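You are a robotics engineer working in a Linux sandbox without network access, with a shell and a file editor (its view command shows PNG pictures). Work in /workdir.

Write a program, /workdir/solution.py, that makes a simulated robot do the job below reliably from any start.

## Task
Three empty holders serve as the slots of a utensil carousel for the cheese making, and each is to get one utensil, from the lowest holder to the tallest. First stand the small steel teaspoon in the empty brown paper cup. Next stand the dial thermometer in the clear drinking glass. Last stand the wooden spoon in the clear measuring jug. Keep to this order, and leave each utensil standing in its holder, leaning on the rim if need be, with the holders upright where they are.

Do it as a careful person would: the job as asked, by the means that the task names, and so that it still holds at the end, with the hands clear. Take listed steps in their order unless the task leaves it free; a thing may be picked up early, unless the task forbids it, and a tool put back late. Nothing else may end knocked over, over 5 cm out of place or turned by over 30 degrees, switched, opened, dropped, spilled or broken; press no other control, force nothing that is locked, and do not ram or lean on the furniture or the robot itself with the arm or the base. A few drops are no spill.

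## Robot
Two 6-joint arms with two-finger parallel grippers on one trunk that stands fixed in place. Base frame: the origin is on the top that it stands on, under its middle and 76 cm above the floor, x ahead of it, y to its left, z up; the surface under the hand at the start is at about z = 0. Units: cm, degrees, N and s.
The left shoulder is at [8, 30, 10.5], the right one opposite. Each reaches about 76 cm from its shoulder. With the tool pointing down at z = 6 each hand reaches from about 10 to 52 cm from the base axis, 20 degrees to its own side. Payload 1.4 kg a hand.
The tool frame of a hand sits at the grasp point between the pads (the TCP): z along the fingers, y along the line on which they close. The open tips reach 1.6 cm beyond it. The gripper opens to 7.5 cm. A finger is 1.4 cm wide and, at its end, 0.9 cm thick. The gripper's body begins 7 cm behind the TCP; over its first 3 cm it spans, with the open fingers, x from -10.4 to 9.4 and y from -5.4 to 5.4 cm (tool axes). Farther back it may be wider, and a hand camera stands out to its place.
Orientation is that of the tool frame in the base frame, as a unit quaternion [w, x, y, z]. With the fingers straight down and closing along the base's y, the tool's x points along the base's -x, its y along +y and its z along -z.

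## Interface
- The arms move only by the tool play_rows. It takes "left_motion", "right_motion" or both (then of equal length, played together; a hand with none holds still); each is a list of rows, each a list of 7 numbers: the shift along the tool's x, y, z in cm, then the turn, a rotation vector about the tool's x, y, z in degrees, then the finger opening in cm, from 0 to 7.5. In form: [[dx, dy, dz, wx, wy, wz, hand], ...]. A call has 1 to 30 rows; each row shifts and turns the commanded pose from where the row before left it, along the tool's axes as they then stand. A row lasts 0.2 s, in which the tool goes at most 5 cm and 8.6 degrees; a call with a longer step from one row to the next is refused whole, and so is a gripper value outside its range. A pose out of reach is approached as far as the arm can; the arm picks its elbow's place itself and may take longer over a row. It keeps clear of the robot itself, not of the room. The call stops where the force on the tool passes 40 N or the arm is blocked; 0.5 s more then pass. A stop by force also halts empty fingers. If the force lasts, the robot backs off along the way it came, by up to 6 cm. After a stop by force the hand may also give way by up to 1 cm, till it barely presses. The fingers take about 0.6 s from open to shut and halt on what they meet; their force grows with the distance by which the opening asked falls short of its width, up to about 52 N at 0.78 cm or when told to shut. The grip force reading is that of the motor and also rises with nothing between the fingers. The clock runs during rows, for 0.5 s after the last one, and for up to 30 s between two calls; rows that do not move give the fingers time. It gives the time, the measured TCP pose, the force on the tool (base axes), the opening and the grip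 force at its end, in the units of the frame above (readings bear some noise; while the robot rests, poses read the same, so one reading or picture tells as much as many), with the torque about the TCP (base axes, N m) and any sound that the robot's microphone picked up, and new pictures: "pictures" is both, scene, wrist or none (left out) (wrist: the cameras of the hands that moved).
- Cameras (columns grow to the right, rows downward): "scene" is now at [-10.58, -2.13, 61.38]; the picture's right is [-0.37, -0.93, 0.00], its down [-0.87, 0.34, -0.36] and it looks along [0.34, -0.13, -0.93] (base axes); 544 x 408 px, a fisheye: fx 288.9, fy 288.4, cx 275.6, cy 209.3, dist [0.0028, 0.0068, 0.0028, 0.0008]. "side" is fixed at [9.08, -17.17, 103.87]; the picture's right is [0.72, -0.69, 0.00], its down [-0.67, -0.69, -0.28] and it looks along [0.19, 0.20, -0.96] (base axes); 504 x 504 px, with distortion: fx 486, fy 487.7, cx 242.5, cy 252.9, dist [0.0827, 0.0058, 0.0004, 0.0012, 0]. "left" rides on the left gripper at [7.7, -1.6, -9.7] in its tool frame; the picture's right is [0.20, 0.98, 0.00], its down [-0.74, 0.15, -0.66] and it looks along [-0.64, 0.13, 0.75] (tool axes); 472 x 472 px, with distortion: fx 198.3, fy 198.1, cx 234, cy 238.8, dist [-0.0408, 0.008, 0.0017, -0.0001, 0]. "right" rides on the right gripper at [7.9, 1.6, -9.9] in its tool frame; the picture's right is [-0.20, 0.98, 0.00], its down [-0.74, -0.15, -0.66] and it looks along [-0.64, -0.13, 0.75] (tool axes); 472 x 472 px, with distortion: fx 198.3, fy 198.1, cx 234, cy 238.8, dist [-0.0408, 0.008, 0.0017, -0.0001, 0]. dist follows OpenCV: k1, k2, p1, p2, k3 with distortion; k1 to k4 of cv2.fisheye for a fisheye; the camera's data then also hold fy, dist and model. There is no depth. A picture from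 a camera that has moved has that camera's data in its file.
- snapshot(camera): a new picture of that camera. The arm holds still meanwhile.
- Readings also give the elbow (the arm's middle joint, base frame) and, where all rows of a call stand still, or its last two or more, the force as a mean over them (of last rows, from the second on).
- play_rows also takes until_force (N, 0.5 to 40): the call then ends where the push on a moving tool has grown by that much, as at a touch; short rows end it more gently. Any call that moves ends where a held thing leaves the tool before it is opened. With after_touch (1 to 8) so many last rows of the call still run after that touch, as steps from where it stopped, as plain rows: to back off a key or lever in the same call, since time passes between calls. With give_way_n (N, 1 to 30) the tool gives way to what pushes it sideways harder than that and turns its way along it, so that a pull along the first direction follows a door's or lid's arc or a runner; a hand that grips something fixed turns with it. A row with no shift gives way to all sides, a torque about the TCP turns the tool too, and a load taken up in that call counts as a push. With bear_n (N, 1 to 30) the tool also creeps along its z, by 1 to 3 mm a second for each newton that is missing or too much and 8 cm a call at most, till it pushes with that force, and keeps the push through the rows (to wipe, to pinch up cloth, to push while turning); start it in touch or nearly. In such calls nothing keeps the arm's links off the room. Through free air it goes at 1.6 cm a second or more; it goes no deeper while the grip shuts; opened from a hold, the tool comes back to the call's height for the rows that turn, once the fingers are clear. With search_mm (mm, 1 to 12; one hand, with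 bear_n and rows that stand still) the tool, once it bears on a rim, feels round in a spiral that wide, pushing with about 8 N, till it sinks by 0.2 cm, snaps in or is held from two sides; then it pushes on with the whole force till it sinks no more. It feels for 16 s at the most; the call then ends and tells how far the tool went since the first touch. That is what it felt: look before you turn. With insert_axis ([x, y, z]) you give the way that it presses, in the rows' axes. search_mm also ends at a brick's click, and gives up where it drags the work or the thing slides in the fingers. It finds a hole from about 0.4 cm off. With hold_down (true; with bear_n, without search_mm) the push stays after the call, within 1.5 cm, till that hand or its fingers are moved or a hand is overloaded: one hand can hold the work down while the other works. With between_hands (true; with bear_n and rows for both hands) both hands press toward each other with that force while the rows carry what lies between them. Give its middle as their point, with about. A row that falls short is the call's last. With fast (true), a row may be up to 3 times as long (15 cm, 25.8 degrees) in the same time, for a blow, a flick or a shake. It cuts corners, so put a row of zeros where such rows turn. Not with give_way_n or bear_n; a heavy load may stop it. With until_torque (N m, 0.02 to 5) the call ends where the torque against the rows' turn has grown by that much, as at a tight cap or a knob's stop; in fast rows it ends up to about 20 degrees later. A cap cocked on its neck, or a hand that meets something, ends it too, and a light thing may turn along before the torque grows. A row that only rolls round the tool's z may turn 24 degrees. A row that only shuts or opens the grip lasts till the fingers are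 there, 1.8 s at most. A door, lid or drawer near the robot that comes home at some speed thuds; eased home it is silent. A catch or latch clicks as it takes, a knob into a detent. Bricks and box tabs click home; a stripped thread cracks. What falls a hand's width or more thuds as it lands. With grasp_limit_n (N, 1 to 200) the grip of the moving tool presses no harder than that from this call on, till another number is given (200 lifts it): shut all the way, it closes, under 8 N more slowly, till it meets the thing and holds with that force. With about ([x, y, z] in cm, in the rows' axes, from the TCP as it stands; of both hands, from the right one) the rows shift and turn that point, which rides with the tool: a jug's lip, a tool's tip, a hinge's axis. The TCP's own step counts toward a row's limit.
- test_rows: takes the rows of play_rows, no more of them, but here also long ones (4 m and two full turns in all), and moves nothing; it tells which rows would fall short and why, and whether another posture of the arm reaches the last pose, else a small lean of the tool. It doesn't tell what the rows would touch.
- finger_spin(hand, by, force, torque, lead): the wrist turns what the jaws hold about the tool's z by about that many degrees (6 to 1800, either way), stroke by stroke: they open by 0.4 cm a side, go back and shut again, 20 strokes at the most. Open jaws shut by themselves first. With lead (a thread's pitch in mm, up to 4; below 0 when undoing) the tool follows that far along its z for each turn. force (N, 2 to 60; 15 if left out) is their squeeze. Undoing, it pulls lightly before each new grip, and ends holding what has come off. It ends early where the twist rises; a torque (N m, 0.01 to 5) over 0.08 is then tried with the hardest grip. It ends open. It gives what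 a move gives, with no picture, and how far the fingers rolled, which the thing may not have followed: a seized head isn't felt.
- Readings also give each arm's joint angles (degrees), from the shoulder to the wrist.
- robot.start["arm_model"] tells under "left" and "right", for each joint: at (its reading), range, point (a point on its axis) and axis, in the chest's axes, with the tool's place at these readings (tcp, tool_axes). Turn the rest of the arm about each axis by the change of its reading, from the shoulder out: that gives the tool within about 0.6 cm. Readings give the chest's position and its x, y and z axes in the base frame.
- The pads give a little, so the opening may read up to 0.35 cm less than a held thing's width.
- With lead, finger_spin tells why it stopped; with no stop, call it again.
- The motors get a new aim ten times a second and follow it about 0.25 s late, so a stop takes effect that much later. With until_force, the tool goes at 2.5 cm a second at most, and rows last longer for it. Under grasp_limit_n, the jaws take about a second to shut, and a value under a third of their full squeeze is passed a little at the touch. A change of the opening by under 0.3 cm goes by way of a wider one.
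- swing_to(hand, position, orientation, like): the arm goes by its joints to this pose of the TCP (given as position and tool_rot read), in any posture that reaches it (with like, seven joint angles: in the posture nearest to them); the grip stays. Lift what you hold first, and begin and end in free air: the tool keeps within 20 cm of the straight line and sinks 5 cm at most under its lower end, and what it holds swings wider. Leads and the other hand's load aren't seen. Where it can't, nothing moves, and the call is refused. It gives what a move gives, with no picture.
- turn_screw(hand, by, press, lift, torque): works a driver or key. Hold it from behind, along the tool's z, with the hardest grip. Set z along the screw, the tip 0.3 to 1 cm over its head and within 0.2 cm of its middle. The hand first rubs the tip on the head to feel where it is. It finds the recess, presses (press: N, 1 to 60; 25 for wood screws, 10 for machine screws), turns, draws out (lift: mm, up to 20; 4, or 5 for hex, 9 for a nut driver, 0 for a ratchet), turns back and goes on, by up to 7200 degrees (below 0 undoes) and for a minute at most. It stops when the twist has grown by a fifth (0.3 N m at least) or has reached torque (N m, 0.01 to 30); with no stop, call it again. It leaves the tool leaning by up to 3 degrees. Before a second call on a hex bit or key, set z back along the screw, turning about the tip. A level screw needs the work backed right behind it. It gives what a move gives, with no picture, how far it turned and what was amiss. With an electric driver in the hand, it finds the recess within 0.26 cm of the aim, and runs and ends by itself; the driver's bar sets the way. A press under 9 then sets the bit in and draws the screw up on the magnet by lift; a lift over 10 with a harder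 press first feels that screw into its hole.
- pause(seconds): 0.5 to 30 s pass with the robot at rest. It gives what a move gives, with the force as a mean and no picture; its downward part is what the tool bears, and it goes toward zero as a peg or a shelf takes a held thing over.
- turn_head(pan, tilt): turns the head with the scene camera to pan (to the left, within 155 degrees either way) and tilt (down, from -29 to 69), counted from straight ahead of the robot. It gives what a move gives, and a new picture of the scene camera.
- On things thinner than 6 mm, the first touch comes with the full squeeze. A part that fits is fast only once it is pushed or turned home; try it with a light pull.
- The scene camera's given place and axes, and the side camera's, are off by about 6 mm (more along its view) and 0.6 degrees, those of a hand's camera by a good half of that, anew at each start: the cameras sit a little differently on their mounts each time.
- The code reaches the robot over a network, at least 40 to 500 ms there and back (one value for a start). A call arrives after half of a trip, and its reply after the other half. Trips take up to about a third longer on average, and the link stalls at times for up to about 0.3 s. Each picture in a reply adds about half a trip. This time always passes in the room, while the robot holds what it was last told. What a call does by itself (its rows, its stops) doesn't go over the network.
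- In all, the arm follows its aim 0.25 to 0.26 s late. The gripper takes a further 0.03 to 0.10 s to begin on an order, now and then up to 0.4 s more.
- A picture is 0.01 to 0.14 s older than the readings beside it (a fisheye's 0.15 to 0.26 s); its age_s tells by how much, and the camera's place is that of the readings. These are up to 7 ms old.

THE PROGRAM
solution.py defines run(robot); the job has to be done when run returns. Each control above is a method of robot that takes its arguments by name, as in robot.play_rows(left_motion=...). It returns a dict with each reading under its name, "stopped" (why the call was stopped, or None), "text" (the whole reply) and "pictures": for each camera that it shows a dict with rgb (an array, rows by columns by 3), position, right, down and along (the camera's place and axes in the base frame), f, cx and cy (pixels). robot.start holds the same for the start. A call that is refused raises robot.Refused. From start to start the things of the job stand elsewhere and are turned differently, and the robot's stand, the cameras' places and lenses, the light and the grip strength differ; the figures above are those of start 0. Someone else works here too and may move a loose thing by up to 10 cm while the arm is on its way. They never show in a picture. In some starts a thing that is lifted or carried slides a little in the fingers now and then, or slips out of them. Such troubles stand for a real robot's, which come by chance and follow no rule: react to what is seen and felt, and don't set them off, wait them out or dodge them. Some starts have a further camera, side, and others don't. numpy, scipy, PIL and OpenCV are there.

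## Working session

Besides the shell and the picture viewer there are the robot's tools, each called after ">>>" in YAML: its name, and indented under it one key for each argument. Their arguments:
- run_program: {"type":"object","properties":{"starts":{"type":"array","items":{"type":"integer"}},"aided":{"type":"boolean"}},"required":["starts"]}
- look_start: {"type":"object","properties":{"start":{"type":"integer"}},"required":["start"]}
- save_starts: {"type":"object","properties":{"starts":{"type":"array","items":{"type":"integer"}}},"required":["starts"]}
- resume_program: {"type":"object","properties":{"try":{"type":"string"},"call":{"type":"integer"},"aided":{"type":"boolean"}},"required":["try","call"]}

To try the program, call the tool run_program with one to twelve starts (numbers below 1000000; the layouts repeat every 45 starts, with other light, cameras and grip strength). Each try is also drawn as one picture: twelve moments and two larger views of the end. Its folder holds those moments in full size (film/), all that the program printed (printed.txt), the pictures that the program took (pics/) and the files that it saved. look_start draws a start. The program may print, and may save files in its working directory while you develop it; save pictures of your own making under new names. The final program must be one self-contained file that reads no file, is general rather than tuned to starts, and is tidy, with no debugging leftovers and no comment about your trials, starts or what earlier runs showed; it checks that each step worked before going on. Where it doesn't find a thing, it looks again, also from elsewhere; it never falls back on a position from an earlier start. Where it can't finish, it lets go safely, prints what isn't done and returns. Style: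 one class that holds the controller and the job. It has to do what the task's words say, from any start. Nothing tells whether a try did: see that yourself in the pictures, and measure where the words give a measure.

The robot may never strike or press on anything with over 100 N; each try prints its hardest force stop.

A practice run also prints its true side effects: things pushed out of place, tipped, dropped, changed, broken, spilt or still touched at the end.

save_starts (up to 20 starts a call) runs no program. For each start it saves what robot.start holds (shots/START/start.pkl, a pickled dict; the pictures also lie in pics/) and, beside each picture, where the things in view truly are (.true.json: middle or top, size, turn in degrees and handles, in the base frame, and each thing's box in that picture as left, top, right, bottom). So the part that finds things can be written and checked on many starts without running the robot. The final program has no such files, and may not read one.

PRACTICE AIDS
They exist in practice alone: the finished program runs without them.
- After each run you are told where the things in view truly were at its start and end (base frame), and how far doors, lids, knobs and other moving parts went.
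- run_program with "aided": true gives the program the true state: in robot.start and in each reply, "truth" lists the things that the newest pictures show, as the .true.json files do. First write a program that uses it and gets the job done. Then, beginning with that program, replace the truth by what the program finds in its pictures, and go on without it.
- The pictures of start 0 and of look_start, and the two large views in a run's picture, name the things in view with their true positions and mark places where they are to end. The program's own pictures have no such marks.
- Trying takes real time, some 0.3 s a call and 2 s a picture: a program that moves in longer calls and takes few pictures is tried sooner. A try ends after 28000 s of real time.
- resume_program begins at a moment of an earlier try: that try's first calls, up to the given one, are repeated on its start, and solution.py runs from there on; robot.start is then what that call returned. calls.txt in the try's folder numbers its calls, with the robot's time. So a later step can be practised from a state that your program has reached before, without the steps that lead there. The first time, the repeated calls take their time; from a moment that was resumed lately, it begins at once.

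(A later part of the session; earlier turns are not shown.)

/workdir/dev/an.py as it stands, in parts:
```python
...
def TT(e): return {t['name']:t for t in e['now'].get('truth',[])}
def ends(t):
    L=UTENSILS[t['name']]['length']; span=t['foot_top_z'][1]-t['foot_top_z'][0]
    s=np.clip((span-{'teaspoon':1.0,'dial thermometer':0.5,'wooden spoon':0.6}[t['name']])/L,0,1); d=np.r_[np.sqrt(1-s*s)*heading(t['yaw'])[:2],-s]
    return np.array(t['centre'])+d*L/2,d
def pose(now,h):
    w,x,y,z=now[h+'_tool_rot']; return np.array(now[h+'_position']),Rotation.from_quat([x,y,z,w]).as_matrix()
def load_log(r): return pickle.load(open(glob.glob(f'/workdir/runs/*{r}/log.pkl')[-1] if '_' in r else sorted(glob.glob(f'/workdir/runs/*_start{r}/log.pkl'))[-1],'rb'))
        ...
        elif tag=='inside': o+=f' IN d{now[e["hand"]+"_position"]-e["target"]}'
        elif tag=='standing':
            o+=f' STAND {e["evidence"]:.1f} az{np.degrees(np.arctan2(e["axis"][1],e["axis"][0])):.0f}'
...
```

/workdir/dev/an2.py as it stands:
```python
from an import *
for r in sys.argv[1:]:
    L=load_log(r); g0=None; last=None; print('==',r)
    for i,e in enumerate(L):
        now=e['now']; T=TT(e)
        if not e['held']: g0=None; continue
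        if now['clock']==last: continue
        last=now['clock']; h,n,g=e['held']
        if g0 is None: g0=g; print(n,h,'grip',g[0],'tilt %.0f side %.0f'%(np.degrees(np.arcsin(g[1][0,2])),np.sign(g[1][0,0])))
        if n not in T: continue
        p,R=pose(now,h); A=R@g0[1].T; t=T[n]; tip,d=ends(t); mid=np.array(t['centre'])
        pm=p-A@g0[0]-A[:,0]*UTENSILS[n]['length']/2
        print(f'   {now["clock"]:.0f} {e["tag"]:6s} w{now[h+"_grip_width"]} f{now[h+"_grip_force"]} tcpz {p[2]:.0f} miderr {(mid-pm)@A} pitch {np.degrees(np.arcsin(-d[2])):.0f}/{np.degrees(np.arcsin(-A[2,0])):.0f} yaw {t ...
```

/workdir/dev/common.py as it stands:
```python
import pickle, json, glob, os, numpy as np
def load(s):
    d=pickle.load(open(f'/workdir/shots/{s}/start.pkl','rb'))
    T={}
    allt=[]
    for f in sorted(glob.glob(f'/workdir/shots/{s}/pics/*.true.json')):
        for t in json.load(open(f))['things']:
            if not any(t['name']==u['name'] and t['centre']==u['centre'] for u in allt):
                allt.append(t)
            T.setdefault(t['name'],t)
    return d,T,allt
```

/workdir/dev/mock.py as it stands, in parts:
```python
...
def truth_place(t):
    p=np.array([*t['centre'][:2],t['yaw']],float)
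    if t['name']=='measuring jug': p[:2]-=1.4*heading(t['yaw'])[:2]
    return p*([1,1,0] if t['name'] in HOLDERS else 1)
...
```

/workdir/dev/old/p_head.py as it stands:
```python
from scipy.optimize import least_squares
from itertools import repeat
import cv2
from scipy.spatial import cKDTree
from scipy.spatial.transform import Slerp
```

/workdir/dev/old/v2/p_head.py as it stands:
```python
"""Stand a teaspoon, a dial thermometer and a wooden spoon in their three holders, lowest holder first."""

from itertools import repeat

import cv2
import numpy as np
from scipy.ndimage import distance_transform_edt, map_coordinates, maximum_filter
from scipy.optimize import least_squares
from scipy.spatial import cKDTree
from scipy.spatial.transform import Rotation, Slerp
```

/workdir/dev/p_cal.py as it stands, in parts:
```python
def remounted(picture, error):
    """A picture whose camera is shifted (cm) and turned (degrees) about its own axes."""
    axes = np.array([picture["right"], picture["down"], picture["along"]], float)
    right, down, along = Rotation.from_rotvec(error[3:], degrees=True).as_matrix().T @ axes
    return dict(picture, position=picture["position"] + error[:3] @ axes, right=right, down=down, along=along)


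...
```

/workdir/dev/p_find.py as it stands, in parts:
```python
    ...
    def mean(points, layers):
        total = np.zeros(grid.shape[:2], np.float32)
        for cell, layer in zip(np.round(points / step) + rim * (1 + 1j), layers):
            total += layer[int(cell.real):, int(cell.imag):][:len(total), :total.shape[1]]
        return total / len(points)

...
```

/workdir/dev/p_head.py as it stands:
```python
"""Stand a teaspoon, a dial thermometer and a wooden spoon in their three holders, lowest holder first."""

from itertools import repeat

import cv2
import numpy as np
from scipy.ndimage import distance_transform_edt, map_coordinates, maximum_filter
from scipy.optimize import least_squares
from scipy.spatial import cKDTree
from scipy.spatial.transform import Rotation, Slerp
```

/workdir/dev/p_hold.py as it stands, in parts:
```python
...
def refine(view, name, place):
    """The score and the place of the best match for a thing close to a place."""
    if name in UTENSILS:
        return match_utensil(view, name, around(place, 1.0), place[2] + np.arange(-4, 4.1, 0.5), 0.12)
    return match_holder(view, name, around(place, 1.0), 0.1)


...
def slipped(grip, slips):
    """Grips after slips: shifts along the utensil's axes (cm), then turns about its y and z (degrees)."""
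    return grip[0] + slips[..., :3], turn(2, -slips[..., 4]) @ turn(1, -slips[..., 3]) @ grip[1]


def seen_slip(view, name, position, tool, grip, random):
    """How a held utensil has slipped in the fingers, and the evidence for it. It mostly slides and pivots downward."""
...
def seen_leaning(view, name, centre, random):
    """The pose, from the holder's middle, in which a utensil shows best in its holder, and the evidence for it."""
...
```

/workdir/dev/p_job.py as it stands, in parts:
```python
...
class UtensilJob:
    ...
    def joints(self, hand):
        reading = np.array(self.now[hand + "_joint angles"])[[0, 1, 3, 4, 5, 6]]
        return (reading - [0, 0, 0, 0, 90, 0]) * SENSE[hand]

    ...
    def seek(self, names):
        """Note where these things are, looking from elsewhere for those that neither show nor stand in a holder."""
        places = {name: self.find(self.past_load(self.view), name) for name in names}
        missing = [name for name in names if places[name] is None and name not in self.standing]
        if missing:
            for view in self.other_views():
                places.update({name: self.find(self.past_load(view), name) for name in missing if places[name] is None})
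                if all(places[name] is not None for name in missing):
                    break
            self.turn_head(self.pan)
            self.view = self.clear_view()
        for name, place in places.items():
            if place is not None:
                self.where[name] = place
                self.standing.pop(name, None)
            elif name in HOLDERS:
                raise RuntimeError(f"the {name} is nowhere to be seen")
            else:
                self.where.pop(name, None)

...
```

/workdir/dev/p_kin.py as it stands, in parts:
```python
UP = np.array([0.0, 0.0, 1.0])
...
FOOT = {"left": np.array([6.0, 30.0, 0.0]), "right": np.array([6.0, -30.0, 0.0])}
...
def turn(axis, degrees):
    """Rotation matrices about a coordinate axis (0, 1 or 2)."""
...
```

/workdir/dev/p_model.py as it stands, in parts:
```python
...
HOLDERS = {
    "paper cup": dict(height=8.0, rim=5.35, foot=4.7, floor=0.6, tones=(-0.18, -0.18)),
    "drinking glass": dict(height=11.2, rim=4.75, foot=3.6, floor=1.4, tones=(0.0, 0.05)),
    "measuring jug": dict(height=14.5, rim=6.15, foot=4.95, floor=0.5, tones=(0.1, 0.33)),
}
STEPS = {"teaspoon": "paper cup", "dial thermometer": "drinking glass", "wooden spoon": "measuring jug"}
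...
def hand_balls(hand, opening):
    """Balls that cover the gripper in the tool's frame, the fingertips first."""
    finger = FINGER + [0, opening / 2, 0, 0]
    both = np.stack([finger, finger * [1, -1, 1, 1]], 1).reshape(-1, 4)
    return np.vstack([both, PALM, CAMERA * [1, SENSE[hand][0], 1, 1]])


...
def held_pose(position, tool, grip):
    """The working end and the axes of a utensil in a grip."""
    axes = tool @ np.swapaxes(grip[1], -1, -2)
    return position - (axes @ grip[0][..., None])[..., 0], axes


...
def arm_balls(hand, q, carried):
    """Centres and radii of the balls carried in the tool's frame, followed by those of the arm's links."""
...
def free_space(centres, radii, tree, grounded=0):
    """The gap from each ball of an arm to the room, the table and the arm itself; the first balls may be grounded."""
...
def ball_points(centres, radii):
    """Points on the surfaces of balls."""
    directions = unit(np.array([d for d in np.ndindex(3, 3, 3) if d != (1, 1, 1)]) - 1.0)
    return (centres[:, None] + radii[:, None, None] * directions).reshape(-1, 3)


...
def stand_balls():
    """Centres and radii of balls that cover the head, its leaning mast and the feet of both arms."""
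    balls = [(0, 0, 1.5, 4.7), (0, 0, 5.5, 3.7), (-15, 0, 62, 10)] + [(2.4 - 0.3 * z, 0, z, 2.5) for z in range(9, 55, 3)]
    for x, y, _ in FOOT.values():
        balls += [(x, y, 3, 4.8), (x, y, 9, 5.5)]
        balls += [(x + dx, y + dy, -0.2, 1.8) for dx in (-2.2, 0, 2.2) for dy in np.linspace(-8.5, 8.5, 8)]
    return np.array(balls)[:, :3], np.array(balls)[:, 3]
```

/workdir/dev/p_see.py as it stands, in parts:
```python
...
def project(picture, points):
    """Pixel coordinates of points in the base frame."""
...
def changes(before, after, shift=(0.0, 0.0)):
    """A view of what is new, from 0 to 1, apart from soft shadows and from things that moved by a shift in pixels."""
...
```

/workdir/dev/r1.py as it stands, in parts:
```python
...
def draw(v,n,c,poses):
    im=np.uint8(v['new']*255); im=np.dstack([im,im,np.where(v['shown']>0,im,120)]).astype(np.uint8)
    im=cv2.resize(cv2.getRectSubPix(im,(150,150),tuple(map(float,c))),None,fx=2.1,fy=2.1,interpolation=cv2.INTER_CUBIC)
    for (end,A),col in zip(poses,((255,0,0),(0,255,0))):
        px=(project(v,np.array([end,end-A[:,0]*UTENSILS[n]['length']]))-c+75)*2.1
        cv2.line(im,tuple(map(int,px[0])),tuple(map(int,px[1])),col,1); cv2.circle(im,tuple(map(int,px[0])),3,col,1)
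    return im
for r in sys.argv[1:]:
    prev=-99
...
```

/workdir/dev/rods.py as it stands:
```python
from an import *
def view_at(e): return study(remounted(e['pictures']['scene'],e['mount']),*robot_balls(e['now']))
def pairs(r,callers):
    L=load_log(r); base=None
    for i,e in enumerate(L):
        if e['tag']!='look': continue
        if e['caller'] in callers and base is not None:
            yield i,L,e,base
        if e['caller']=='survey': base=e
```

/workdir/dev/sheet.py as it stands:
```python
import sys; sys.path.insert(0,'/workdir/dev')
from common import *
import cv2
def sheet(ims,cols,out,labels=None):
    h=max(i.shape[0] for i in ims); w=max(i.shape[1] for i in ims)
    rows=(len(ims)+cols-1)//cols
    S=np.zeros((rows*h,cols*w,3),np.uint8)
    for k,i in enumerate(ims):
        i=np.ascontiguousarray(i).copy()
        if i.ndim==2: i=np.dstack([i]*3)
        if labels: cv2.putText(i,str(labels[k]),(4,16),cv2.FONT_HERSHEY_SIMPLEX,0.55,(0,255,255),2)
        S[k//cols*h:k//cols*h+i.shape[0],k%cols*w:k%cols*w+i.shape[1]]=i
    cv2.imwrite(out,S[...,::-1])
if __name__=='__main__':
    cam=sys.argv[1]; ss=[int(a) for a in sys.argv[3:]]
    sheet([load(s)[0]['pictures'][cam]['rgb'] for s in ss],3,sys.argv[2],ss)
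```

```bash
cd /workdir/dev; python - <<'E'
from sheet import *
import glob
d=sorted(glob.glob('/workdir/runs/*_start102'))[-1]
fs=sorted(glob.glob(d+'/pics/*_left.png'))[-6:]
sheet([cv2.resize(cv2.imread(f)[160:300,160:300,::-1],(330,330),interpolation=cv2.INTER_CUBIC) for f in fs],3,'/tmp/a.png',[f[-12:] for f in fs])
E
```

```text
(no output)
```

View /tmp/a.png

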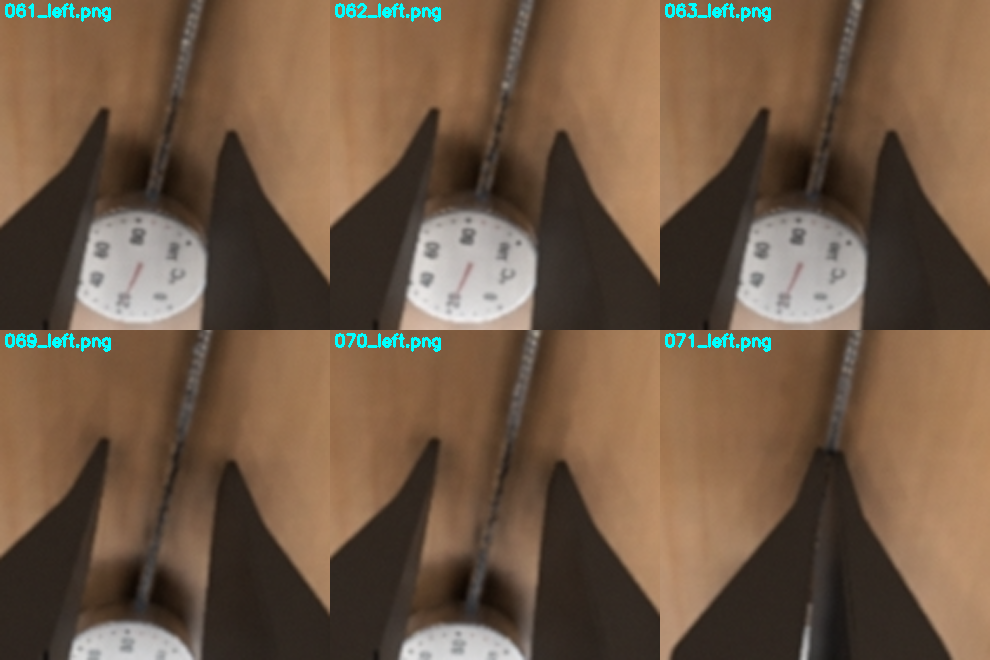

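```bash
cd /workdir/dev; python an.py 101 190 330 | cut -c1-170 | grep -v survey; python an2.py 105 104 | awk '/wooden/{f=1} /==/{f=0} f' | cut -c1-130 | head -24
```

```text
127 191 clear_ pap 0.90(0.2) dri 0.93(0.4) mea 0.95(0.3) STAND 12.4 az-172/-170.0 z[0.3, 22.0] tea 0.51 dia 0.54 woo 1.20(0.2) | c2.3 (0.0 0.4 2.3)
136 204 come_d sh0.01,0.06,0.03,0.01 s0.2/1
139 208 come_d sh0.04,0.06,0.03,0.01 lu 0.90 a-0.8 l1.0 y-1 s0.4/1
143 213 come_d sh0.24,0.08,0.04,0.00 lu 0.81 a-0.6 l-0.2 y2 s0.2/0 s!2.0/2 s0.4/1
149 227 clear_ pap 0.88(0.2) dri 0.91(0.4) mea 0.95(0.3) tea 0.53 dia 0.51 woo 1.14(0.2) | c3.4 (0.2 0.4 3.4)
157 239 come_d sh0.04,0.05,0.07,0.05 s0.2/1
160 245 come_d sh0.03,0.03,0.03,0.01 lu 0.88 a0.4 l-2.2 y-2 s0.2/1
164 250 come_d sh0.05,0.02,0.02,0.18 lu 0.82 a0.2 l0.3 y0 s0.1/0 s1.1/0 T!3.6/0 s0.2/0
171 266 clear_ pap 0.88(0.2) dri 0.93(0.4) mea 0.96(0.3) tea 0.52 dia 0.51 woo 1.14(0.2) | c4.8 (1.0 0.4 6.0)
179 284 come_d sh0.01,0.10,0.04,0.08 s0.4/1
182 288 come_d sh0.01,0.05,0.03,0.04 lu 1.36 a-0.2 l0.6 y0 s0.3/0
186 293 come_d sh0.16,0.06,0.05,0.02 lu 1.34 a-1.1 l-0.3 y0 s0.0/0 s0.1/0 T!2.6/0
192 300 pick_u sh0.08 GRIP r wood w1.07 d[-0.1 -0.1  0.9] s0.2/0 s0.1/0
197 312 come_d w1.07 tiperr [-2.9  0.4  8.4] sh0.05,0.09,0.10 s0.2/1
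200 315 come_d w1.07 tiperr [-0.6  0.5  1.7] sh0.04,0.07,0.10 s0.2/1
203 319 come_d w1.07 tiperr [-0.6  0.3  1.7] sh0.03,0.03,0.07 s0.1/0 T!2.0/0 s0.3/1
wooden spoon left grip [-19.2   0.   -1.2] tilt 30 side -1
   256 slide  w1.03 f55.3 tcpz 6 miderr [ 0.1 -1.  -0.1] pitch 9/0 yaw -25.0/-24 tilt 7
   258 slide  w1.01 f55.3 tcpz 18 miderr [-1.3 -0.7 -2.3] pitch 48/0 yaw -28.0/-24 tilt 46
   266 look   w1.01 f55.7 tcpz 37 miderr [-0.8 -0.1 -2.7] pitch 37/68 yaw 91.0/36 tilt 44
   272 look   w1.01 f54.7 tcpz 19 miderr [-0.7 -0.1 -2.9] pitch 4/48 yaw 60.0/54 tilt 14
   276 slide  w1.01 f55.2 tcpz 12 miderr [-0.7  0.  -3.1] pitch 5/47 yaw 60.0/61 tilt 7
   277 look   w1.01 f55.2 tcpz 11 miderr [-0.8 -0.  -3. ] pitch 5/47 yaw 60.0/61 tilt 7
   280 slide  w1.01 f54.6 tcpz 6 miderr [-0.8 -0.1 -3. ] pitch 5/47 yaw 60.0/61 tilt 8
   281 look   w1.01 f54.7 tcpz 6 miderr [-0.8 -0.1 -3. ] pitch 5/47 yaw 60.0/61 tilt 7
   284 slide  w1.01 f54.9 tcpz 3 miderr [-0.7 -0.1 -3.1] pitch 4/47 yaw 60.0/61 tilt 7
   286 slide  w1.01 f55.1 tcpz 2 miderr [-0.7  0.  -3.2] pitch 3/48 yaw 60.0/61 tilt 7
wooden spoon left grip [-18.7   0.   -1.2] tilt 10 side 1
   338 slide  w0.99 f55.2 tcpz 5 miderr [-0.6  0.2 -0. ] pitch 3/0 yaw 61.0/61 tilt 3
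   340 slide  w0.99 f55.0 tcpz 19 miderr [-0.6  0.1  0.1] pitch 13/9 yaw 59.0/60 tilt 18
   346 look   w0.99 f55.3 tcpz 36 miderr [-0.6 -0.   0. ] pitch 71/68 yaw 107.0/107 tilt 70
   349 slide  w0.99 f55.1 tcpz 35 miderr [-0.6 -0.1  0.1] pitch 72/69 yaw 107.0/107 tilt 71
   353 slide  w0.99 f55.1 tcpz 21 miderr [-0.6 -0.1  0.1] pitch 74/70 yaw 106.0/106 tilt 72
   355 slide  w0.99 f54.9 tcpz 19 miderr [-0.5  0.2 -0.1] pitch 74/70 yaw 104.0/103 tilt 73
   356 look   w0.99 f54.9 tcpz 19 miderr [-0.5  0.2 -0.1] pitch 74/70 yaw 104.0/103 tilt 73
wooden spoon left grip [-19.2   0.   -1.2] tilt 30 side -1
   180 slide  w1.02 f59.2 tcpz 5 miderr [ 0.2 -1.1  0.4] pitch 4/0 yaw -35.0/-35 tilt 3
   182 slide  w1.02 f58.8 tcpz 18 miderr [ 0.1 -0.9 -0.1] pitch 11/0 yaw -36.0/-35 tilt 9
   189 look   w1.02 f58.9 tcpz 36 miderr [ 1.  -0.2 -1.2] pitch 71/67 yaw 64.0/38 tilt 73
   192 look   w1.02 f58.7 tcpz 38 miderr [ 0.8  0.2 -1.3] pitch 82/72 yaw 32.0/-7 tilt 88
```

```bash
cd /workdir/dev; python - <<'E'
from an import *
from sheet import sheet
ims=[]
for r,lo,hi in (('105',250,259),('104',176,183)):
    L=load_log(r)
    for e in L:
        if lo<e['now']['clock']<hi and e['held'] and e['tag']=='slide':
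            h,n,g=e['held']; q=joints(e['now'],h); p,R=pose(e['now'],h); end,A=held_pose(p,R,g); top=end-A[:,0]*29.9
            c,rad=arm_balls(h,q,hand_balls(h,1)); c,rad=c[-11:],rad[-11:]; sc,sr=stand_balls()
            print(r,q,'top',top,'in arm plane',(top-FOOT[h])@turn(2,q[0]),'gaps',(np.linalg.norm(c-top,axis=1)-rad)[-7:],'stand',(np.linalg.norm(sc-top,axis=1)-sr).min())
    e=[e for e in L if e['tag']=='look' and e['caller']=='pick_up' and lo-5<e['now']['clock']<hi][0]
    pic=remounted(e['pictures']['scene'],e['mount']); c=project(pic,np.array([12,22,10.]))
    ims.append(cv2.resize(cv2.getRectSubPix(pic['rgb'],(220,180),tuple(map(float,c))),None,fx=2.6,fy=2.6,interpolation=cv2.INTER_CUBIC))
sheet(ims,2,'/tmp/a.png')
E
```

```text
105 [-68.8 -40.  147.6  50.3 -20.5 -40.9] top [ 5.  20.4  4.4] in arm plane [ 8.6 -4.4  4.4] gaps [26.  30.  34.1 30.1 24.8 18.3 11.9] stand 2.995349339041974
105 [-69.1 -35.  115.9  76.9 -20.5 -41.1] top [ 4.9 20.4 17.2] in arm plane [ 8.5 -4.4 17.2] gaps [21.  23.3 26.2 21.2 16.4 11.   7. ] stand 7.166051248859187
104 [-64.7 -32.7 145.7  40.8 -14.9 -26.2] top [ 7.8 19.3  4.2] in arm plane [10.4 -2.9  4.2] gaps [26.3 30.6 34.8 31.1 25.7 19.2 12.8] stand 3.137442974422175
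104 [-65.3 -30.  114.3  69.8 -15.2 -26.2] top [ 7.7 19.6 17.3] in arm plane [10.2 -2.8 17.3] gaps [21.  23.4 26.4 21.4 16.8 11.5  7.6] stand 7.949204930765145
```

View /tmp/a.png

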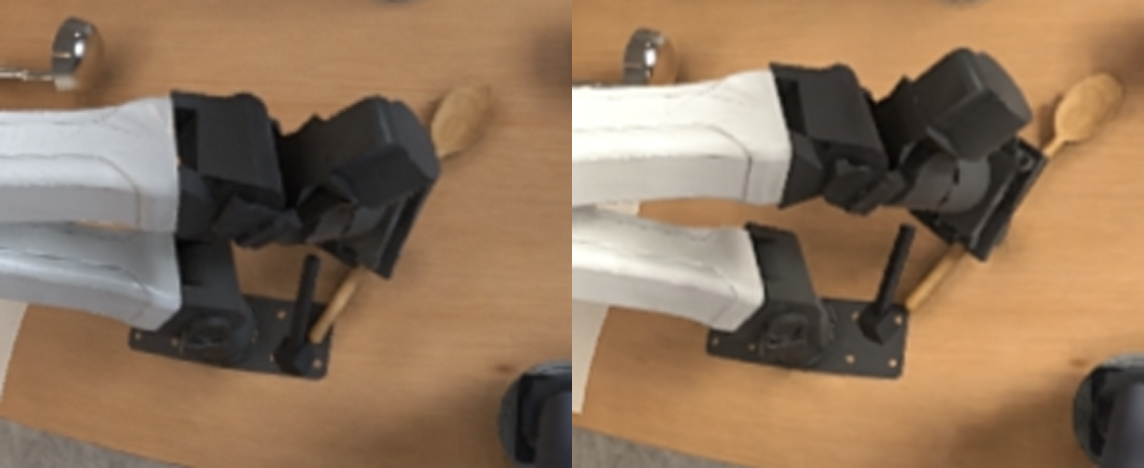

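```bash
cd /workdir/dev; python - <<'E'
from an import *
L=load_log('101')
for e in L:
    if 213<e['now']['clock']<260 and e['tag']=='slide' and np.linalg.norm(e['miss'])>1:
        h='left' if e['now']['left_position'][2]<12 else 'right'; q=joints(e['now'],h); p,R=pose(e['now'],h)
        c,rad=arm_balls(h,q,hand_balls(h,4)); tree=cKDTree(ball_points(*stand_balls())); g=free_space(c,rad,tree,10)
        print(h,p,q,e['miss'],e['now'][h+'_contact_force'],e['now']['stopped'],np.argmin(g),g.min(),c[np.argmin(g)])
E
cat > r2.py <<'E'
from rods import *
from sheet import sheet
exec(open('r1.py').read().split('for r in sys.argv')[0].split('\n',2)[2])
for r in sys.argv[2:]:
    L=load_log(r); looks=[i for i,e in enumerate(L) if e['tag']=='look' and e['caller']=='clear_view']
    for i,e in enumerate(L):
        if e['tag']=='standing' and e['name'].startswith(sys.argv[1]):
            n=e['name']; H=STEPS[n]; T=TT(e)
            if n not in T or T[n]['centre'][2]<2: continue
            j=[k for k in looks if k<i]; a,b=view_at(L[j[-2]]),view_at(L[j[-1]]); top=UP*HOLDERS[H]['height']
            c0=L[j[-1]]['where'][H]; c1=refine(b,H,c0)[1]; v=changes(a,b,project(b,c1+top)-project(b,c0+top)); (end,A),ev=seen_leaning(v,n,c1,rng); c=project(b,c0+top)
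            ims.append(draw(v,n,c,[(c1+end,A)])[60:260,60:260]); lab.append(f'{r} {ev:.1f}')
            ims.append(cv2.resize(cv2.getRectSubPix(b['rgb'],(95,95),tuple(map(float,c))),(200,200),interpolation=cv2.INTER_CUBIC)); lab.append('')
sheet(ims[::2]+ims[1::2],len(ims)//2,'/tmp/a.png',lab[::2]+lab[1::2])
E
python r2.py teas 100 101 102 103 104 105
```

```text
right [15.  18.4  4.6] [  84.4   48.3   54.4   74.9    0.1 -105. ] [ 0.  -0.1  2. ] [-0.8, -2.4, 0.2] None 11 3.3092684126619853 [ 8.6 20.4  9.7]
left [17.9 16.4  3.8] [-71.8 -25.  146.3  56.7  -9.8 101.5] [0.1 0.1 1.1] [-0.5, -0.4, 1.1] None 14 4.563098395758498 [ 8.4 17.9 10. ]
left [17.9 16.4  3.8] [-71.8 -25.  146.3  56.6  -9.8 101.5] [0.1 0.1 3.6] [-1.4, -0.7, 0.4] None 14 4.5914676648537744 [ 8.4 17.9 10. ]
```

View /tmp/a.png

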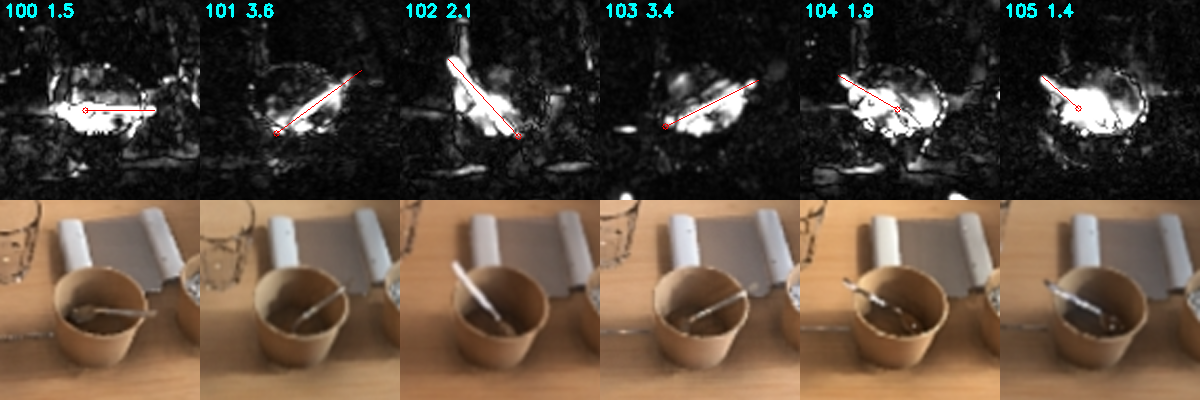

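```bash
cd /workdir/dev; cat > r3.py <<'E'
from rods import *
from multiprocessing import Pool
def chg(before,after,shift,off,fn):
    lg=lambda v: np.log(np.exp(v['logs'])-8+off)
    shown=before['shown']*after['shown']; a,b=lg(before),lg(after)
    moved=cv2.warpAffine(a,np.c_[np.eye(2),shift],shown.shape[::-1]); am=[]
    for ch in (b-a,b-moved):
        sh=cv2.medianBlur(np.uint8(np.clip(128.5+100*ch*shown[...,None],0,255)),35)/np.float32(100)-1.28
        am.append(np.sqrt(((ch-sh)**2).mean(2)))
    return dict(after,shown=cv2.erode(shown,np.ones((3,3))),new=np.float32(fn(np.min(am,0))))
V=[(8,lambda m:np.minimum(m/0.12,1)),(8,lambda m:np.minimum(m/0.25,1)),(8,lambda m:1.3*m/(m+0.12)),(50,lambda m:np.minimum(m/0.1,1)),(50,lambda m:np.minimum(m/0.18,1)),(50,lambda m:1.4*m/(m+0.1)),(150,lambda m:1.4*m/(m+0.07)),(150,lambda m:np.minimum(m/0.12,1))]
def one(f):
    L=pickle.load(open(f,'rb')); rng=np.random.default_rng(0); out=[]; prev=None
    for i,e in enumerate(L):
        if e['tag']=='look' and e['caller']=='clear_view' and i>12:
            b=view_at(e); T=TT(e)
            if prev is not None:
                a,T0=prev
                for n,H in STEPS.items():
                    if n not in T or n not in T0 or T0[n]['centre'][2]>3 or e['held']: continue
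                    top=UP*HOLDERS[H]['height']; c0=refine(a,H,truth_place(T0[H])*[1,1,0])[1]; c1=refine(b,H,truth_place(T[H])*[1,1,0])[1]
                    out.append((n,'pos' if T[n]['centre'][2]>3 else 'neg',[seen_leaning(chg(a,b,project(b,c1+top)-project(b,c0+top),*v),n,c1,rng)[1] for v in V]))
            prev=b,T
        if e['tag']=='look' and e['caller']=='aim' and e['held'] and prev:
            h,n,g=e['held']; T=TT(e); b=view_at(e); p,R=pose(e['now'],h); es=[]; evs=[]
            if n not in T: continue
            for v in V:
                s,ev=seen_slip(chg(prev[0],b,(0,0),*v),n,p,R,g,rng); d=held_pose(p,R,slipped(g,s))
                es.append(np.linalg.norm(d[0]-ends(T[n])[0])); evs.append(ev)
            out+=[(n,'err',es),(n,'ev',evs)]
    return out
if __name__=='__main__':
    with Pool(2) as p: O=sum(p.map(one,sorted(glob.glob('/workdir/runs/017*/log.pkl'))),[])
    np.set_printoptions(precision=1)
    for n in STEPS:
        for k,fn in (('pos',np.min),('pos',np.mean),('neg',np.max),('ev',np.min),('err',np.mean),('err',np.max)):
            X=np.array([o[2] for o in O if o[0]==n and o[1]==k]); print(n[:4],k,fn.__name__,len(X),fn(X,0))
E
export OMP_NUM_THREADS=1 OPENBLAS_NUM_THREADS=1; time python r3.py
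```

```text
teas pos min 2 [1.6 3.1 2.3 2.6 3.5 3.3 3.1 3.2]
teas pos mean 2 [2.6 3.6 2.9 3.3 3.7 3.5 3.2 3.4]Traceback (most recent call last):
  File "/workdir/dev/r3.py", line 37, in <module>
    X=np.array([o[2] for o in O if o[0]==n and o[1]==k]); print(n[:4],k,fn.__name__,len(X),fn(X,0))
                                                                                           ~~^^^^^
    return _wrapreduction(a, np.maximum, 'max', axis, None, out,
                          keepdims=keepdims, initial=initial, where=where)
    return ufunc.reduce(obj, axis, dtype, out, **passkwargs)
           ~~~~~~~~~~~~^^^^^^^^^^^^^^^^^^^^^^^^^^^^^^^^^^^^^
ValueError: zero-size array to reduction operation maximum which has no identity

real	1m19.252s
user	2m17.150s
sys	0m4.344s
```

```bash
cd /workdir/dev; ls; wc -l p_*.py; cat build.sh; cat ed.py
```

```text
HW.pkl
W.pkl
an.py
an2.py
an3.py
build.sh
c1.py
c2.py
cand.pkl
cand.py
common.py
data.py
ed.py
ev1.pkl
ev1.py
ev2.pkl
ev2.py
feas.py
feat.pkl
feat.py
fit.py
geo.py
h2.pkl
h2.py
h3.py
hg.py
hmine.pkl
hmine.py
k1.py
k2.py
kin.py
mine.pkl
mine.py
mock.py
old
p_aided.py
p_cal.py
p_dev.py
p_exp.py
p_find.py
p_head.py
p_hold.py
p_job.py
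p_kin.py
p_looks.py
p_model.py
p_see.py
park.py
pk.py
plan_test.py
pnp.py
r1.py
r2.py
r3.py
rods.py
sheet.py
show.py
t1.py
t10.py
t11.py
t12.pkl
t12.py
t13.py
t14.py
t15.py
t2.py
t3.py
t4.py
t5.py
t6.py
t7.py
t8.py
t9.py
v1.py
v2.py
v3.py
v4.py
v5.py
v6.py
v7.py
w1.py
x1.py
x2.py
x3.py
  146 p_aided.py
   27 p_cal.py
   43 p_dev.py
   40 p_exp.py
   50 p_find.py
   11 p_head.py
  156 p_hold.py
  604 p_job.py
   67 p_kin.py
   14 p_looks.py
  165 p_model.py
  111 p_see.py
 1434 total
#!/bin/bash
cd /workdir/dev; cat p_head.py p_kin.py p_model.py p_looks.py p_see.py p_find.py p_hold.py p_cal.py p_job.py > /workdir/solution.py
[ "$1" = dev ] && cat p_dev.py >> /workdir/solution.py
python -m pyflakes /workdir/solution.py 2>/dev/null; wc -l /workdir/solution.py
def sub(f,a,b):
    s=open(f).read(); assert s.count(a)==1,(f,s.count(a),a); open(f,'w').write(s.replace(a,b))
def between(f,a,b,new):
    s=open(f).read(); i=s.index(a); j=s.index(b,i) if b else len(s); open(f,'w').write(s[:i]+new+s[j:])
```

```bash
cd /workdir/dev; cat p_head.py p_kin.py p_model.py
```

```text
"""Stand a teaspoon, a dial thermometer and a wooden spoon in their three holders, lowest holder first."""

from itertools import repeat

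import cv2
import numpy as np
from scipy.ndimage import distance_transform_edt, map_coordinates, maximum_filter
from scipy.optimize import least_squares
from scipy.spatial import cKDTree
from scipy.spatial.transform import Rotation, Slerp

UP = np.array([0.0, 0.0, 1.0])
HANDS = ("left", "right")
FOOT = {"left": np.array([6.0, 30.0, 0.0]), "right": np.array([6.0, -30.0, 0.0])}
SENSE = {"left": np.array([-1, 1, 1, 1, -1, -1]), "right": np.ones(6)}
LIMITS = np.array([[-146, 146], [-86, 116], [20, 172], [-86, 86], [-78, 78], [-116, 116]])
SHOULDER = np.array([2.0, 10.5])
UPPER_ARM, FOREARM, FOREARM_SKEW, WRIST = 26.4, 25.22, -13.76, 7.4
NEAREST_WRIST = 5.5
WRIST_TO_TCP = np.array([4.4, 0.0, 16.63])


def turn(axis, degrees):
    """Rotation matrices about a coordinate axis (0, 1 or 2)."""
    angle = np.radians(np.asarray(degrees, float))
    i, j = (axis + 1) % 3, (axis + 2) % 3
    matrix = np.zeros(angle.shape + (3, 3))
    matrix[..., axis, axis] = 1
    matrix[..., i, i] = matrix[..., j, j] = np.cos(angle)
    matrix[..., j, i] = np.sin(angle)
    matrix[..., i, j] = -np.sin(angle)
    return matrix


def heading(degrees):
    return turn(2, degrees)[..., 0]


def forward(hand, q):
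    """Joint centres from the shoulder to the TCP, the wrist's frame and the tool's frame."""
    q = np.asarray(q, float)
    plane = turn(2, q[..., 0])
    upper = plane @ turn(1, q[..., 1])
    fore = plane @ turn(1, q[..., 1] + q[..., 2] + FOREARM_SKEW)
    wrist = plane @ turn(1, q[..., 1] + q[..., 2] + q[..., 3])
    tool = wrist @ turn(0, q[..., 4]) @ turn(2, q[..., 5])
    steps = [FOOT[hand] + SHOULDER[0] * plane[..., 0] + SHOULDER[1] * UP, UPPER_ARM * upper[..., 2],
             FOREARM * fore[..., 2], WRIST * wrist[..., 2], tool @ WRIST_TO_TCP]
    return np.cumsum(steps, axis=0), wrist, tool


def inverse(hand, position, tool):
    """Joint angles for tool poses, and how many degrees they keep from a limit or from folding over the foot."""
    centre = position - tool @ WRIST_TO_TCP - FOOT[hand]
    yaw = np.degrees(np.arctan2(centre[..., 1], centre[..., 0]))
    local = turn(2, -yaw) @ tool
    pitch = (np.arctan2(local[..., 0, 2], local[..., 2, 2]) + np.pi / 4) % (2 * np.pi) - np.pi / 4
    swing = -np.arcsin(np.clip(local[..., 1, 2], -1, 1))
    roll = np.arctan2(local[..., 1, 0], local[..., 1, 1])
    radius = np.hypot(centre[..., 0], centre[..., 1])
    out = radius - WRIST * np.sin(pitch) - SHOULDER[0]
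    up = centre[..., 2] - WRIST * np.cos(pitch) - SHOULDER[1]
    cosine = (out ** 2 + up ** 2 - UPPER_ARM ** 2 - FOREARM ** 2) / (2 * UPPER_ARM * FOREARM)
    bend = np.arccos(np.clip(cosine, -1, 1))
    lift = np.arctan2(out, up) - np.arctan2(FOREARM * np.sin(bend), UPPER_ARM + FOREARM * np.cos(bend))
    elbow = bend - np.radians(FOREARM_SKEW)
    q = np.stack([yaw, *np.degrees([lift, elbow, pitch - lift - elbow, swing, roll])], -1)
    return q, np.minimum(np.minimum(q - LIMITS[:, 0], LIMITS[:, 1] - q).min(-1), 2 * (radius - NEAREST_WRIST))


def raised(hand, position, tool, lift):
    """A tool pose lifted straight up, and tipped outward as far as the wrist's range asks for."""
    position = position + lift * UP
    for _ in range(6):
        q = inverse(hand, position, tool)[0]
        plane = turn(2, q[..., 0])
        tool = plane @ turn(1, 0.6 * np.minimum(LIMITS[3, 1] - 9 - q[..., 3], 0)) @ np.swapaxes(plane, -1, -2) @ tool
    return position, tool


# Utensils run from the working end (which goes into the holder) to the top end. They are let go at one of
# their leans, with some slack to the rim and a small drop to the holder's floor.
# outline: (distance from the working end, half width); grips: (distance, cost of choosing it).
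UTENSILS = {
    "teaspoon": dict(
        length=14.0, neck=4.7, balance=5.5, opening=3.4, held=(0.15, 1.3), leans=(24, 33), slack=3.4, drop=1.6,
        outline=[(0, 0.3), (0.7, 1.0), (2.2, 1.45), (3.8, 1.1), (4.7, 0.3), (14, 0.5)],
        grips=[(9.3, 0.0), (11.3, 1.0), (7.3, 2.0)]),
    "dial thermometer": dict(
        length=24.5, neck=19.3, balance=18.0, opening=3.4, held=(0.08, 0.6), leans=(30, 33), slack=1.6, drop=0.4,
        outline=[(0, 0.2), (19.3, 0.25), (20.3, 1.9), (22, 2.5), (23.7, 1.9), (24.5, 0.4)],
        grips=[(17.3, 0.0), (15.0, 1.5), (12.5, 3.0)]),
    "wooden spoon": dict(
        length=29.9, neck=8.6, balance=12.0, opening=4.0, held=(0.7, 1.5), leans=(14, 22), slack=2.5, drop=0.9,
        outline=[(0, 0.4), (1.2, 1.7), (4, 2.4), (6.8, 1.7), (8.6, 0.5), (29.9, 0.5)],
        grips=[(18.5, 0.0), (21.5, 0.5), (25.0, 1.5), (16.0, 0.8), (12.5, 2.0)]),
}
# Holders are cones; floor is the height of the inner bottom.
HOLDERS = {
    "paper cup": dict(height=8.0, rim=5.35, foot=4.7, floor=0.6, tones=(-0.18, -0.18)),
    "drinking glass": dict(height=11.2, rim=4.75, foot=3.6, floor=1.4, tones=(0.0, 0.05)),
    "measuring jug": dict(height=14.5, rim=6.15, foot=4.95, floor=0.5, tones=(0.1, 0.33)),
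}
STEPS = {"teaspoon": "paper cup", "dial thermometer": "drinking glass", "wooden spoon": "measuring jug"}
LYING_HEIGHT = 0.5
FINGER = np.array([[0, 0.4, 1.0, 0.6], [0, 0.6, -0.3, 0.9], [-0.6, 0.9, -1.9, 1.4], [-1, 1.5, -4, 1.9],
                   [-3.7, 1.3, -3.8, 1.6], [-6, 1.2, -5.1, 1.6], [-8.6, 1.0, -5.9, 1.6]])
PALM = np.array([[x, y, -7.7, 2.5] for x in (-8, -4.6, -1.2) for y in (-2.6, 2.6)] + [[-4.4, 0, -12, 3.3]])
CAMERA = np.array([[8.3, 1.7, -10.5, 2.1], [4.8, 1.0, -11.3, 1.2], [1.5, 0.5, -12, 1.3]])
TIP_BALLS, LINK_BALLS, SELF_LINKS = 6, 11, 7


def unit(vector):
    return vector / np.linalg.norm(vector, axis=-1, keepdims=True)


def utensil_frame(direction, roll=0.0):
    """Axes of a utensil: x towards its working end, z through its underside."""
    across = unit(np.cross(direction, UP))
    return np.stack([direction, across, np.cross(direction, across)], -1) @ turn(0, roll)


def utensil_balls(name, step=1.2):
    """Balls (x, y, z, radius) that cover a utensil in its own frame, the working end at the origin."""
    spec = UTENSILS[name]
    along = np.linspace(0.3, spec["length"] - 0.3, int(spec["length"] / step) + 1)
    half = np.interp(along, *np.transpose(spec["outline"]))
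    radius = np.minimum(half, 0.7)
    return np.array([[-a, side * (h - r), 0, r] for a, h, r in zip(along, half, radius)
                     for side in ((-1, 1) if h > r else (0,))])


def grip_of(distance, tilt, side):
    """The tool's place and axes in the utensil's frame; side says which way the tool's x points."""
    axes = turn(1, tilt) @ turn(2, 0 if side > 0 else 180)
    reach = (1.6 + 0.7 * abs(np.tan(np.radians(tilt)))) - LYING_HEIGHT / np.cos(np.radians(tilt))
    return np.array([-distance, 0, 0]) - reach * axes[:, 2], axes


def hand_balls(hand, opening):
    """Balls that cover the gripper in the tool's frame, the fingertips first."""
    finger = FINGER + [0, opening / 2, 0, 0]
    both = np.stack([finger, finger * [1, -1, 1, 1]], 1).reshape(-1, 4)
    return np.vstack([both, PALM, CAMERA * [1, SENSE[hand][0], 1, 1]])


def tool_pose(end, axes, grip):
    """The tool's place and axes with which a grip puts a utensil's working end and axes there."""
    return end + axes @ grip[0], axes @ grip[1]


def held_pose(position, tool, grip):
    """The working end and the axes of a utensil in a grip."""
    axes = tool @ np.swapaxes(grip[1], -1, -2)
    return position - (axes @ grip[0][..., None])[..., 0], axes


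def carried_balls(hand, opening, name=None, grip=None):
    """Balls that cover the gripper and the utensil in it, in the tool's frame."""
    if name is None:
        return hand_balls(hand, opening)
    held = utensil_balls(name, 2.0)
    return np.vstack([hand_balls(hand, opening), np.c_[(held[:, :3] - grip[0]) @ grip[1], held[:, 3]]])


def arm_balls(hand, q, carried):
    """Centres and radii of the balls carried in the tool's frame, followed by those of the arm's links."""
    (shoulder, elbow, knuckle, wrist, tcp), wrist_axes, tool = forward(hand, q)
    crook = elbow + 6.0 * unit(np.cross(knuckle - elbow, wrist_axes[..., 1])) + 0.06 * (knuckle - elbow)
    links = [(wrist, 4.0), (wrist - 5.5 * wrist_axes[..., 0], 4.2), (knuckle, 4.7)]
    links += [(crook + part * (knuckle - crook), 4.5) for part in (0.75, 0.5, 0.25)] + [(crook, 5.0), (elbow, 5.5)]
    links += [(shoulder + part * (elbow - shoulder), 4.3) for part in (0.75, 0.5, 0.25)]
    centres = np.concatenate([tcp[..., None, :] + carried[:, :3] @ np.swapaxes(tool, -1, -2),
                              np.stack([centre for centre, _ in links], -2)], -2)
    return centres, np.r_[carried[:, 3], [radius for _, radius in links]]


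def free_space(centres, radii, tree, grounded=0):
    """The gap from each ball of an arm to the room, the table and the arm itself; the first balls may be grounded."""
    gaps = np.minimum(tree.query(centres, distance_upper_bound=11)[0], 11)
    gaps[..., grounded:] = np.minimum(gaps[..., grounded:], centres[..., grounded:, 2])
    gaps[..., -2:] = 11
    apart = np.linalg.norm(centres[..., :-LINK_BALLS, None, :] - centres[..., None, -SELF_LINKS:, :], axis=-1)
    gaps[..., :-LINK_BALLS] = np.minimum(gaps[..., :-LINK_BALLS], (apart - radii[-SELF_LINKS:]).min(-1))
    return gaps - radii


def hidden_share(eye, points, centres, radii):
    """For each set of balls: the share of the points that an eye sees in line with it."""
    along = (centres - eye) @ np.swapaxes(unit(points - eye), -1, -2)
    missed = np.sum((centres - eye) ** 2, -1, keepdims=True) - along ** 2
    return (missed < (radii[:, None] + 0.8) ** 2).any(-2).mean(-1)


def cone_points(centre, spec, step=0.8):
    """Points on the wall of a holder."""
    ring = heading(np.linspace(0, 360, int(2 * np.pi * spec["rim"] / step), endpoint=False))
    rise = np.linspace(0, 1, int(spec["height"] / step) + 2)[:, None, None]
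    return (centre + (spec["foot"] + (spec["rim"] - spec["foot"]) * rise) * ring + spec["height"] * rise * UP).reshape(-1, 3)


def utensil_points(name, end, axes):
    balls = utensil_balls(name)
    return ball_points(end + balls[:, :3] @ axes.T, balls[:, 3])


def ball_points(centres, radii):
    """Points on the surfaces of balls."""
    directions = unit(np.array([d for d in np.ndindex(3, 3, 3) if d != (1, 1, 1)]) - 1.0)
    return (centres[:, None] + radii[:, None, None] * directions).reshape(-1, 3)


def jug_handle(centre, yaws):
    """For each direction, points along the jug's handle, which reaches out at the top and hangs down."""
    out, height = np.transpose([(7, 13), (8.3, 13), (9.2, 12), (9.4, 10.5), (9.4, 9), (9.3, 7.5), (9.2, 6), (9.2, 4.7)])
    return centre + out[:, None] * heading(yaws)[:, None] + height[:, None] * UP


def lying(name, place):
    """The working end and the axes of a utensil that lies on the table at (x, y, yaw)."""
    direction = heading(place[..., 2])
    return place * [1, 1, 0] + LYING_HEIGHT * UP + UTENSILS[name]["length"] / 2 * direction, utensil_frame(direction)


def leaning(holder, azimuth, foothold=None):
    """The working end and the axes of a utensil on a holder's rim, from the holder's middle.

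    The utensil points down towards the azimuth. It stands at a foothold (a complex number), or else near the wall.
    """
    spec = HOLDERS[holder]
    if foothold is None:
        foothold = (spec["foot"] - 1) * np.exp(1j * np.radians(azimuth))
    end = np.stack(np.broadcast_arrays(foothold.real, foothold.imag, spec["floor"] + 0.2), -1)
    return end, utensil_frame(unit(end - (spec["height"] * UP - (spec["rim"] - 0.5) * heading(azimuth))))


def stand_balls():
    """Centres and radii of balls that cover the head, its leaning mast and the feet of both arms."""
    balls = [(0, 0, 1.5, 4.7), (0, 0, 5.5, 3.7), (-15, 0, 62, 10)] + [(2.4 - 0.3 * z, 0, z, 2.5) for z in range(9, 55, 3)]
    for x, y, _ in FOOT.values():
        balls += [(x, y, 3, 4.8), (x, y, 9, 5.5)]
        balls += [(x + dx, y + dy, -0.2, 1.8) for dx in (-2.2, 0, 2.2) for dy in np.linspace(-8.5, 8.5, 8)]
    return np.array(balls)[:, :3], np.array(balls)[:, 3]
```

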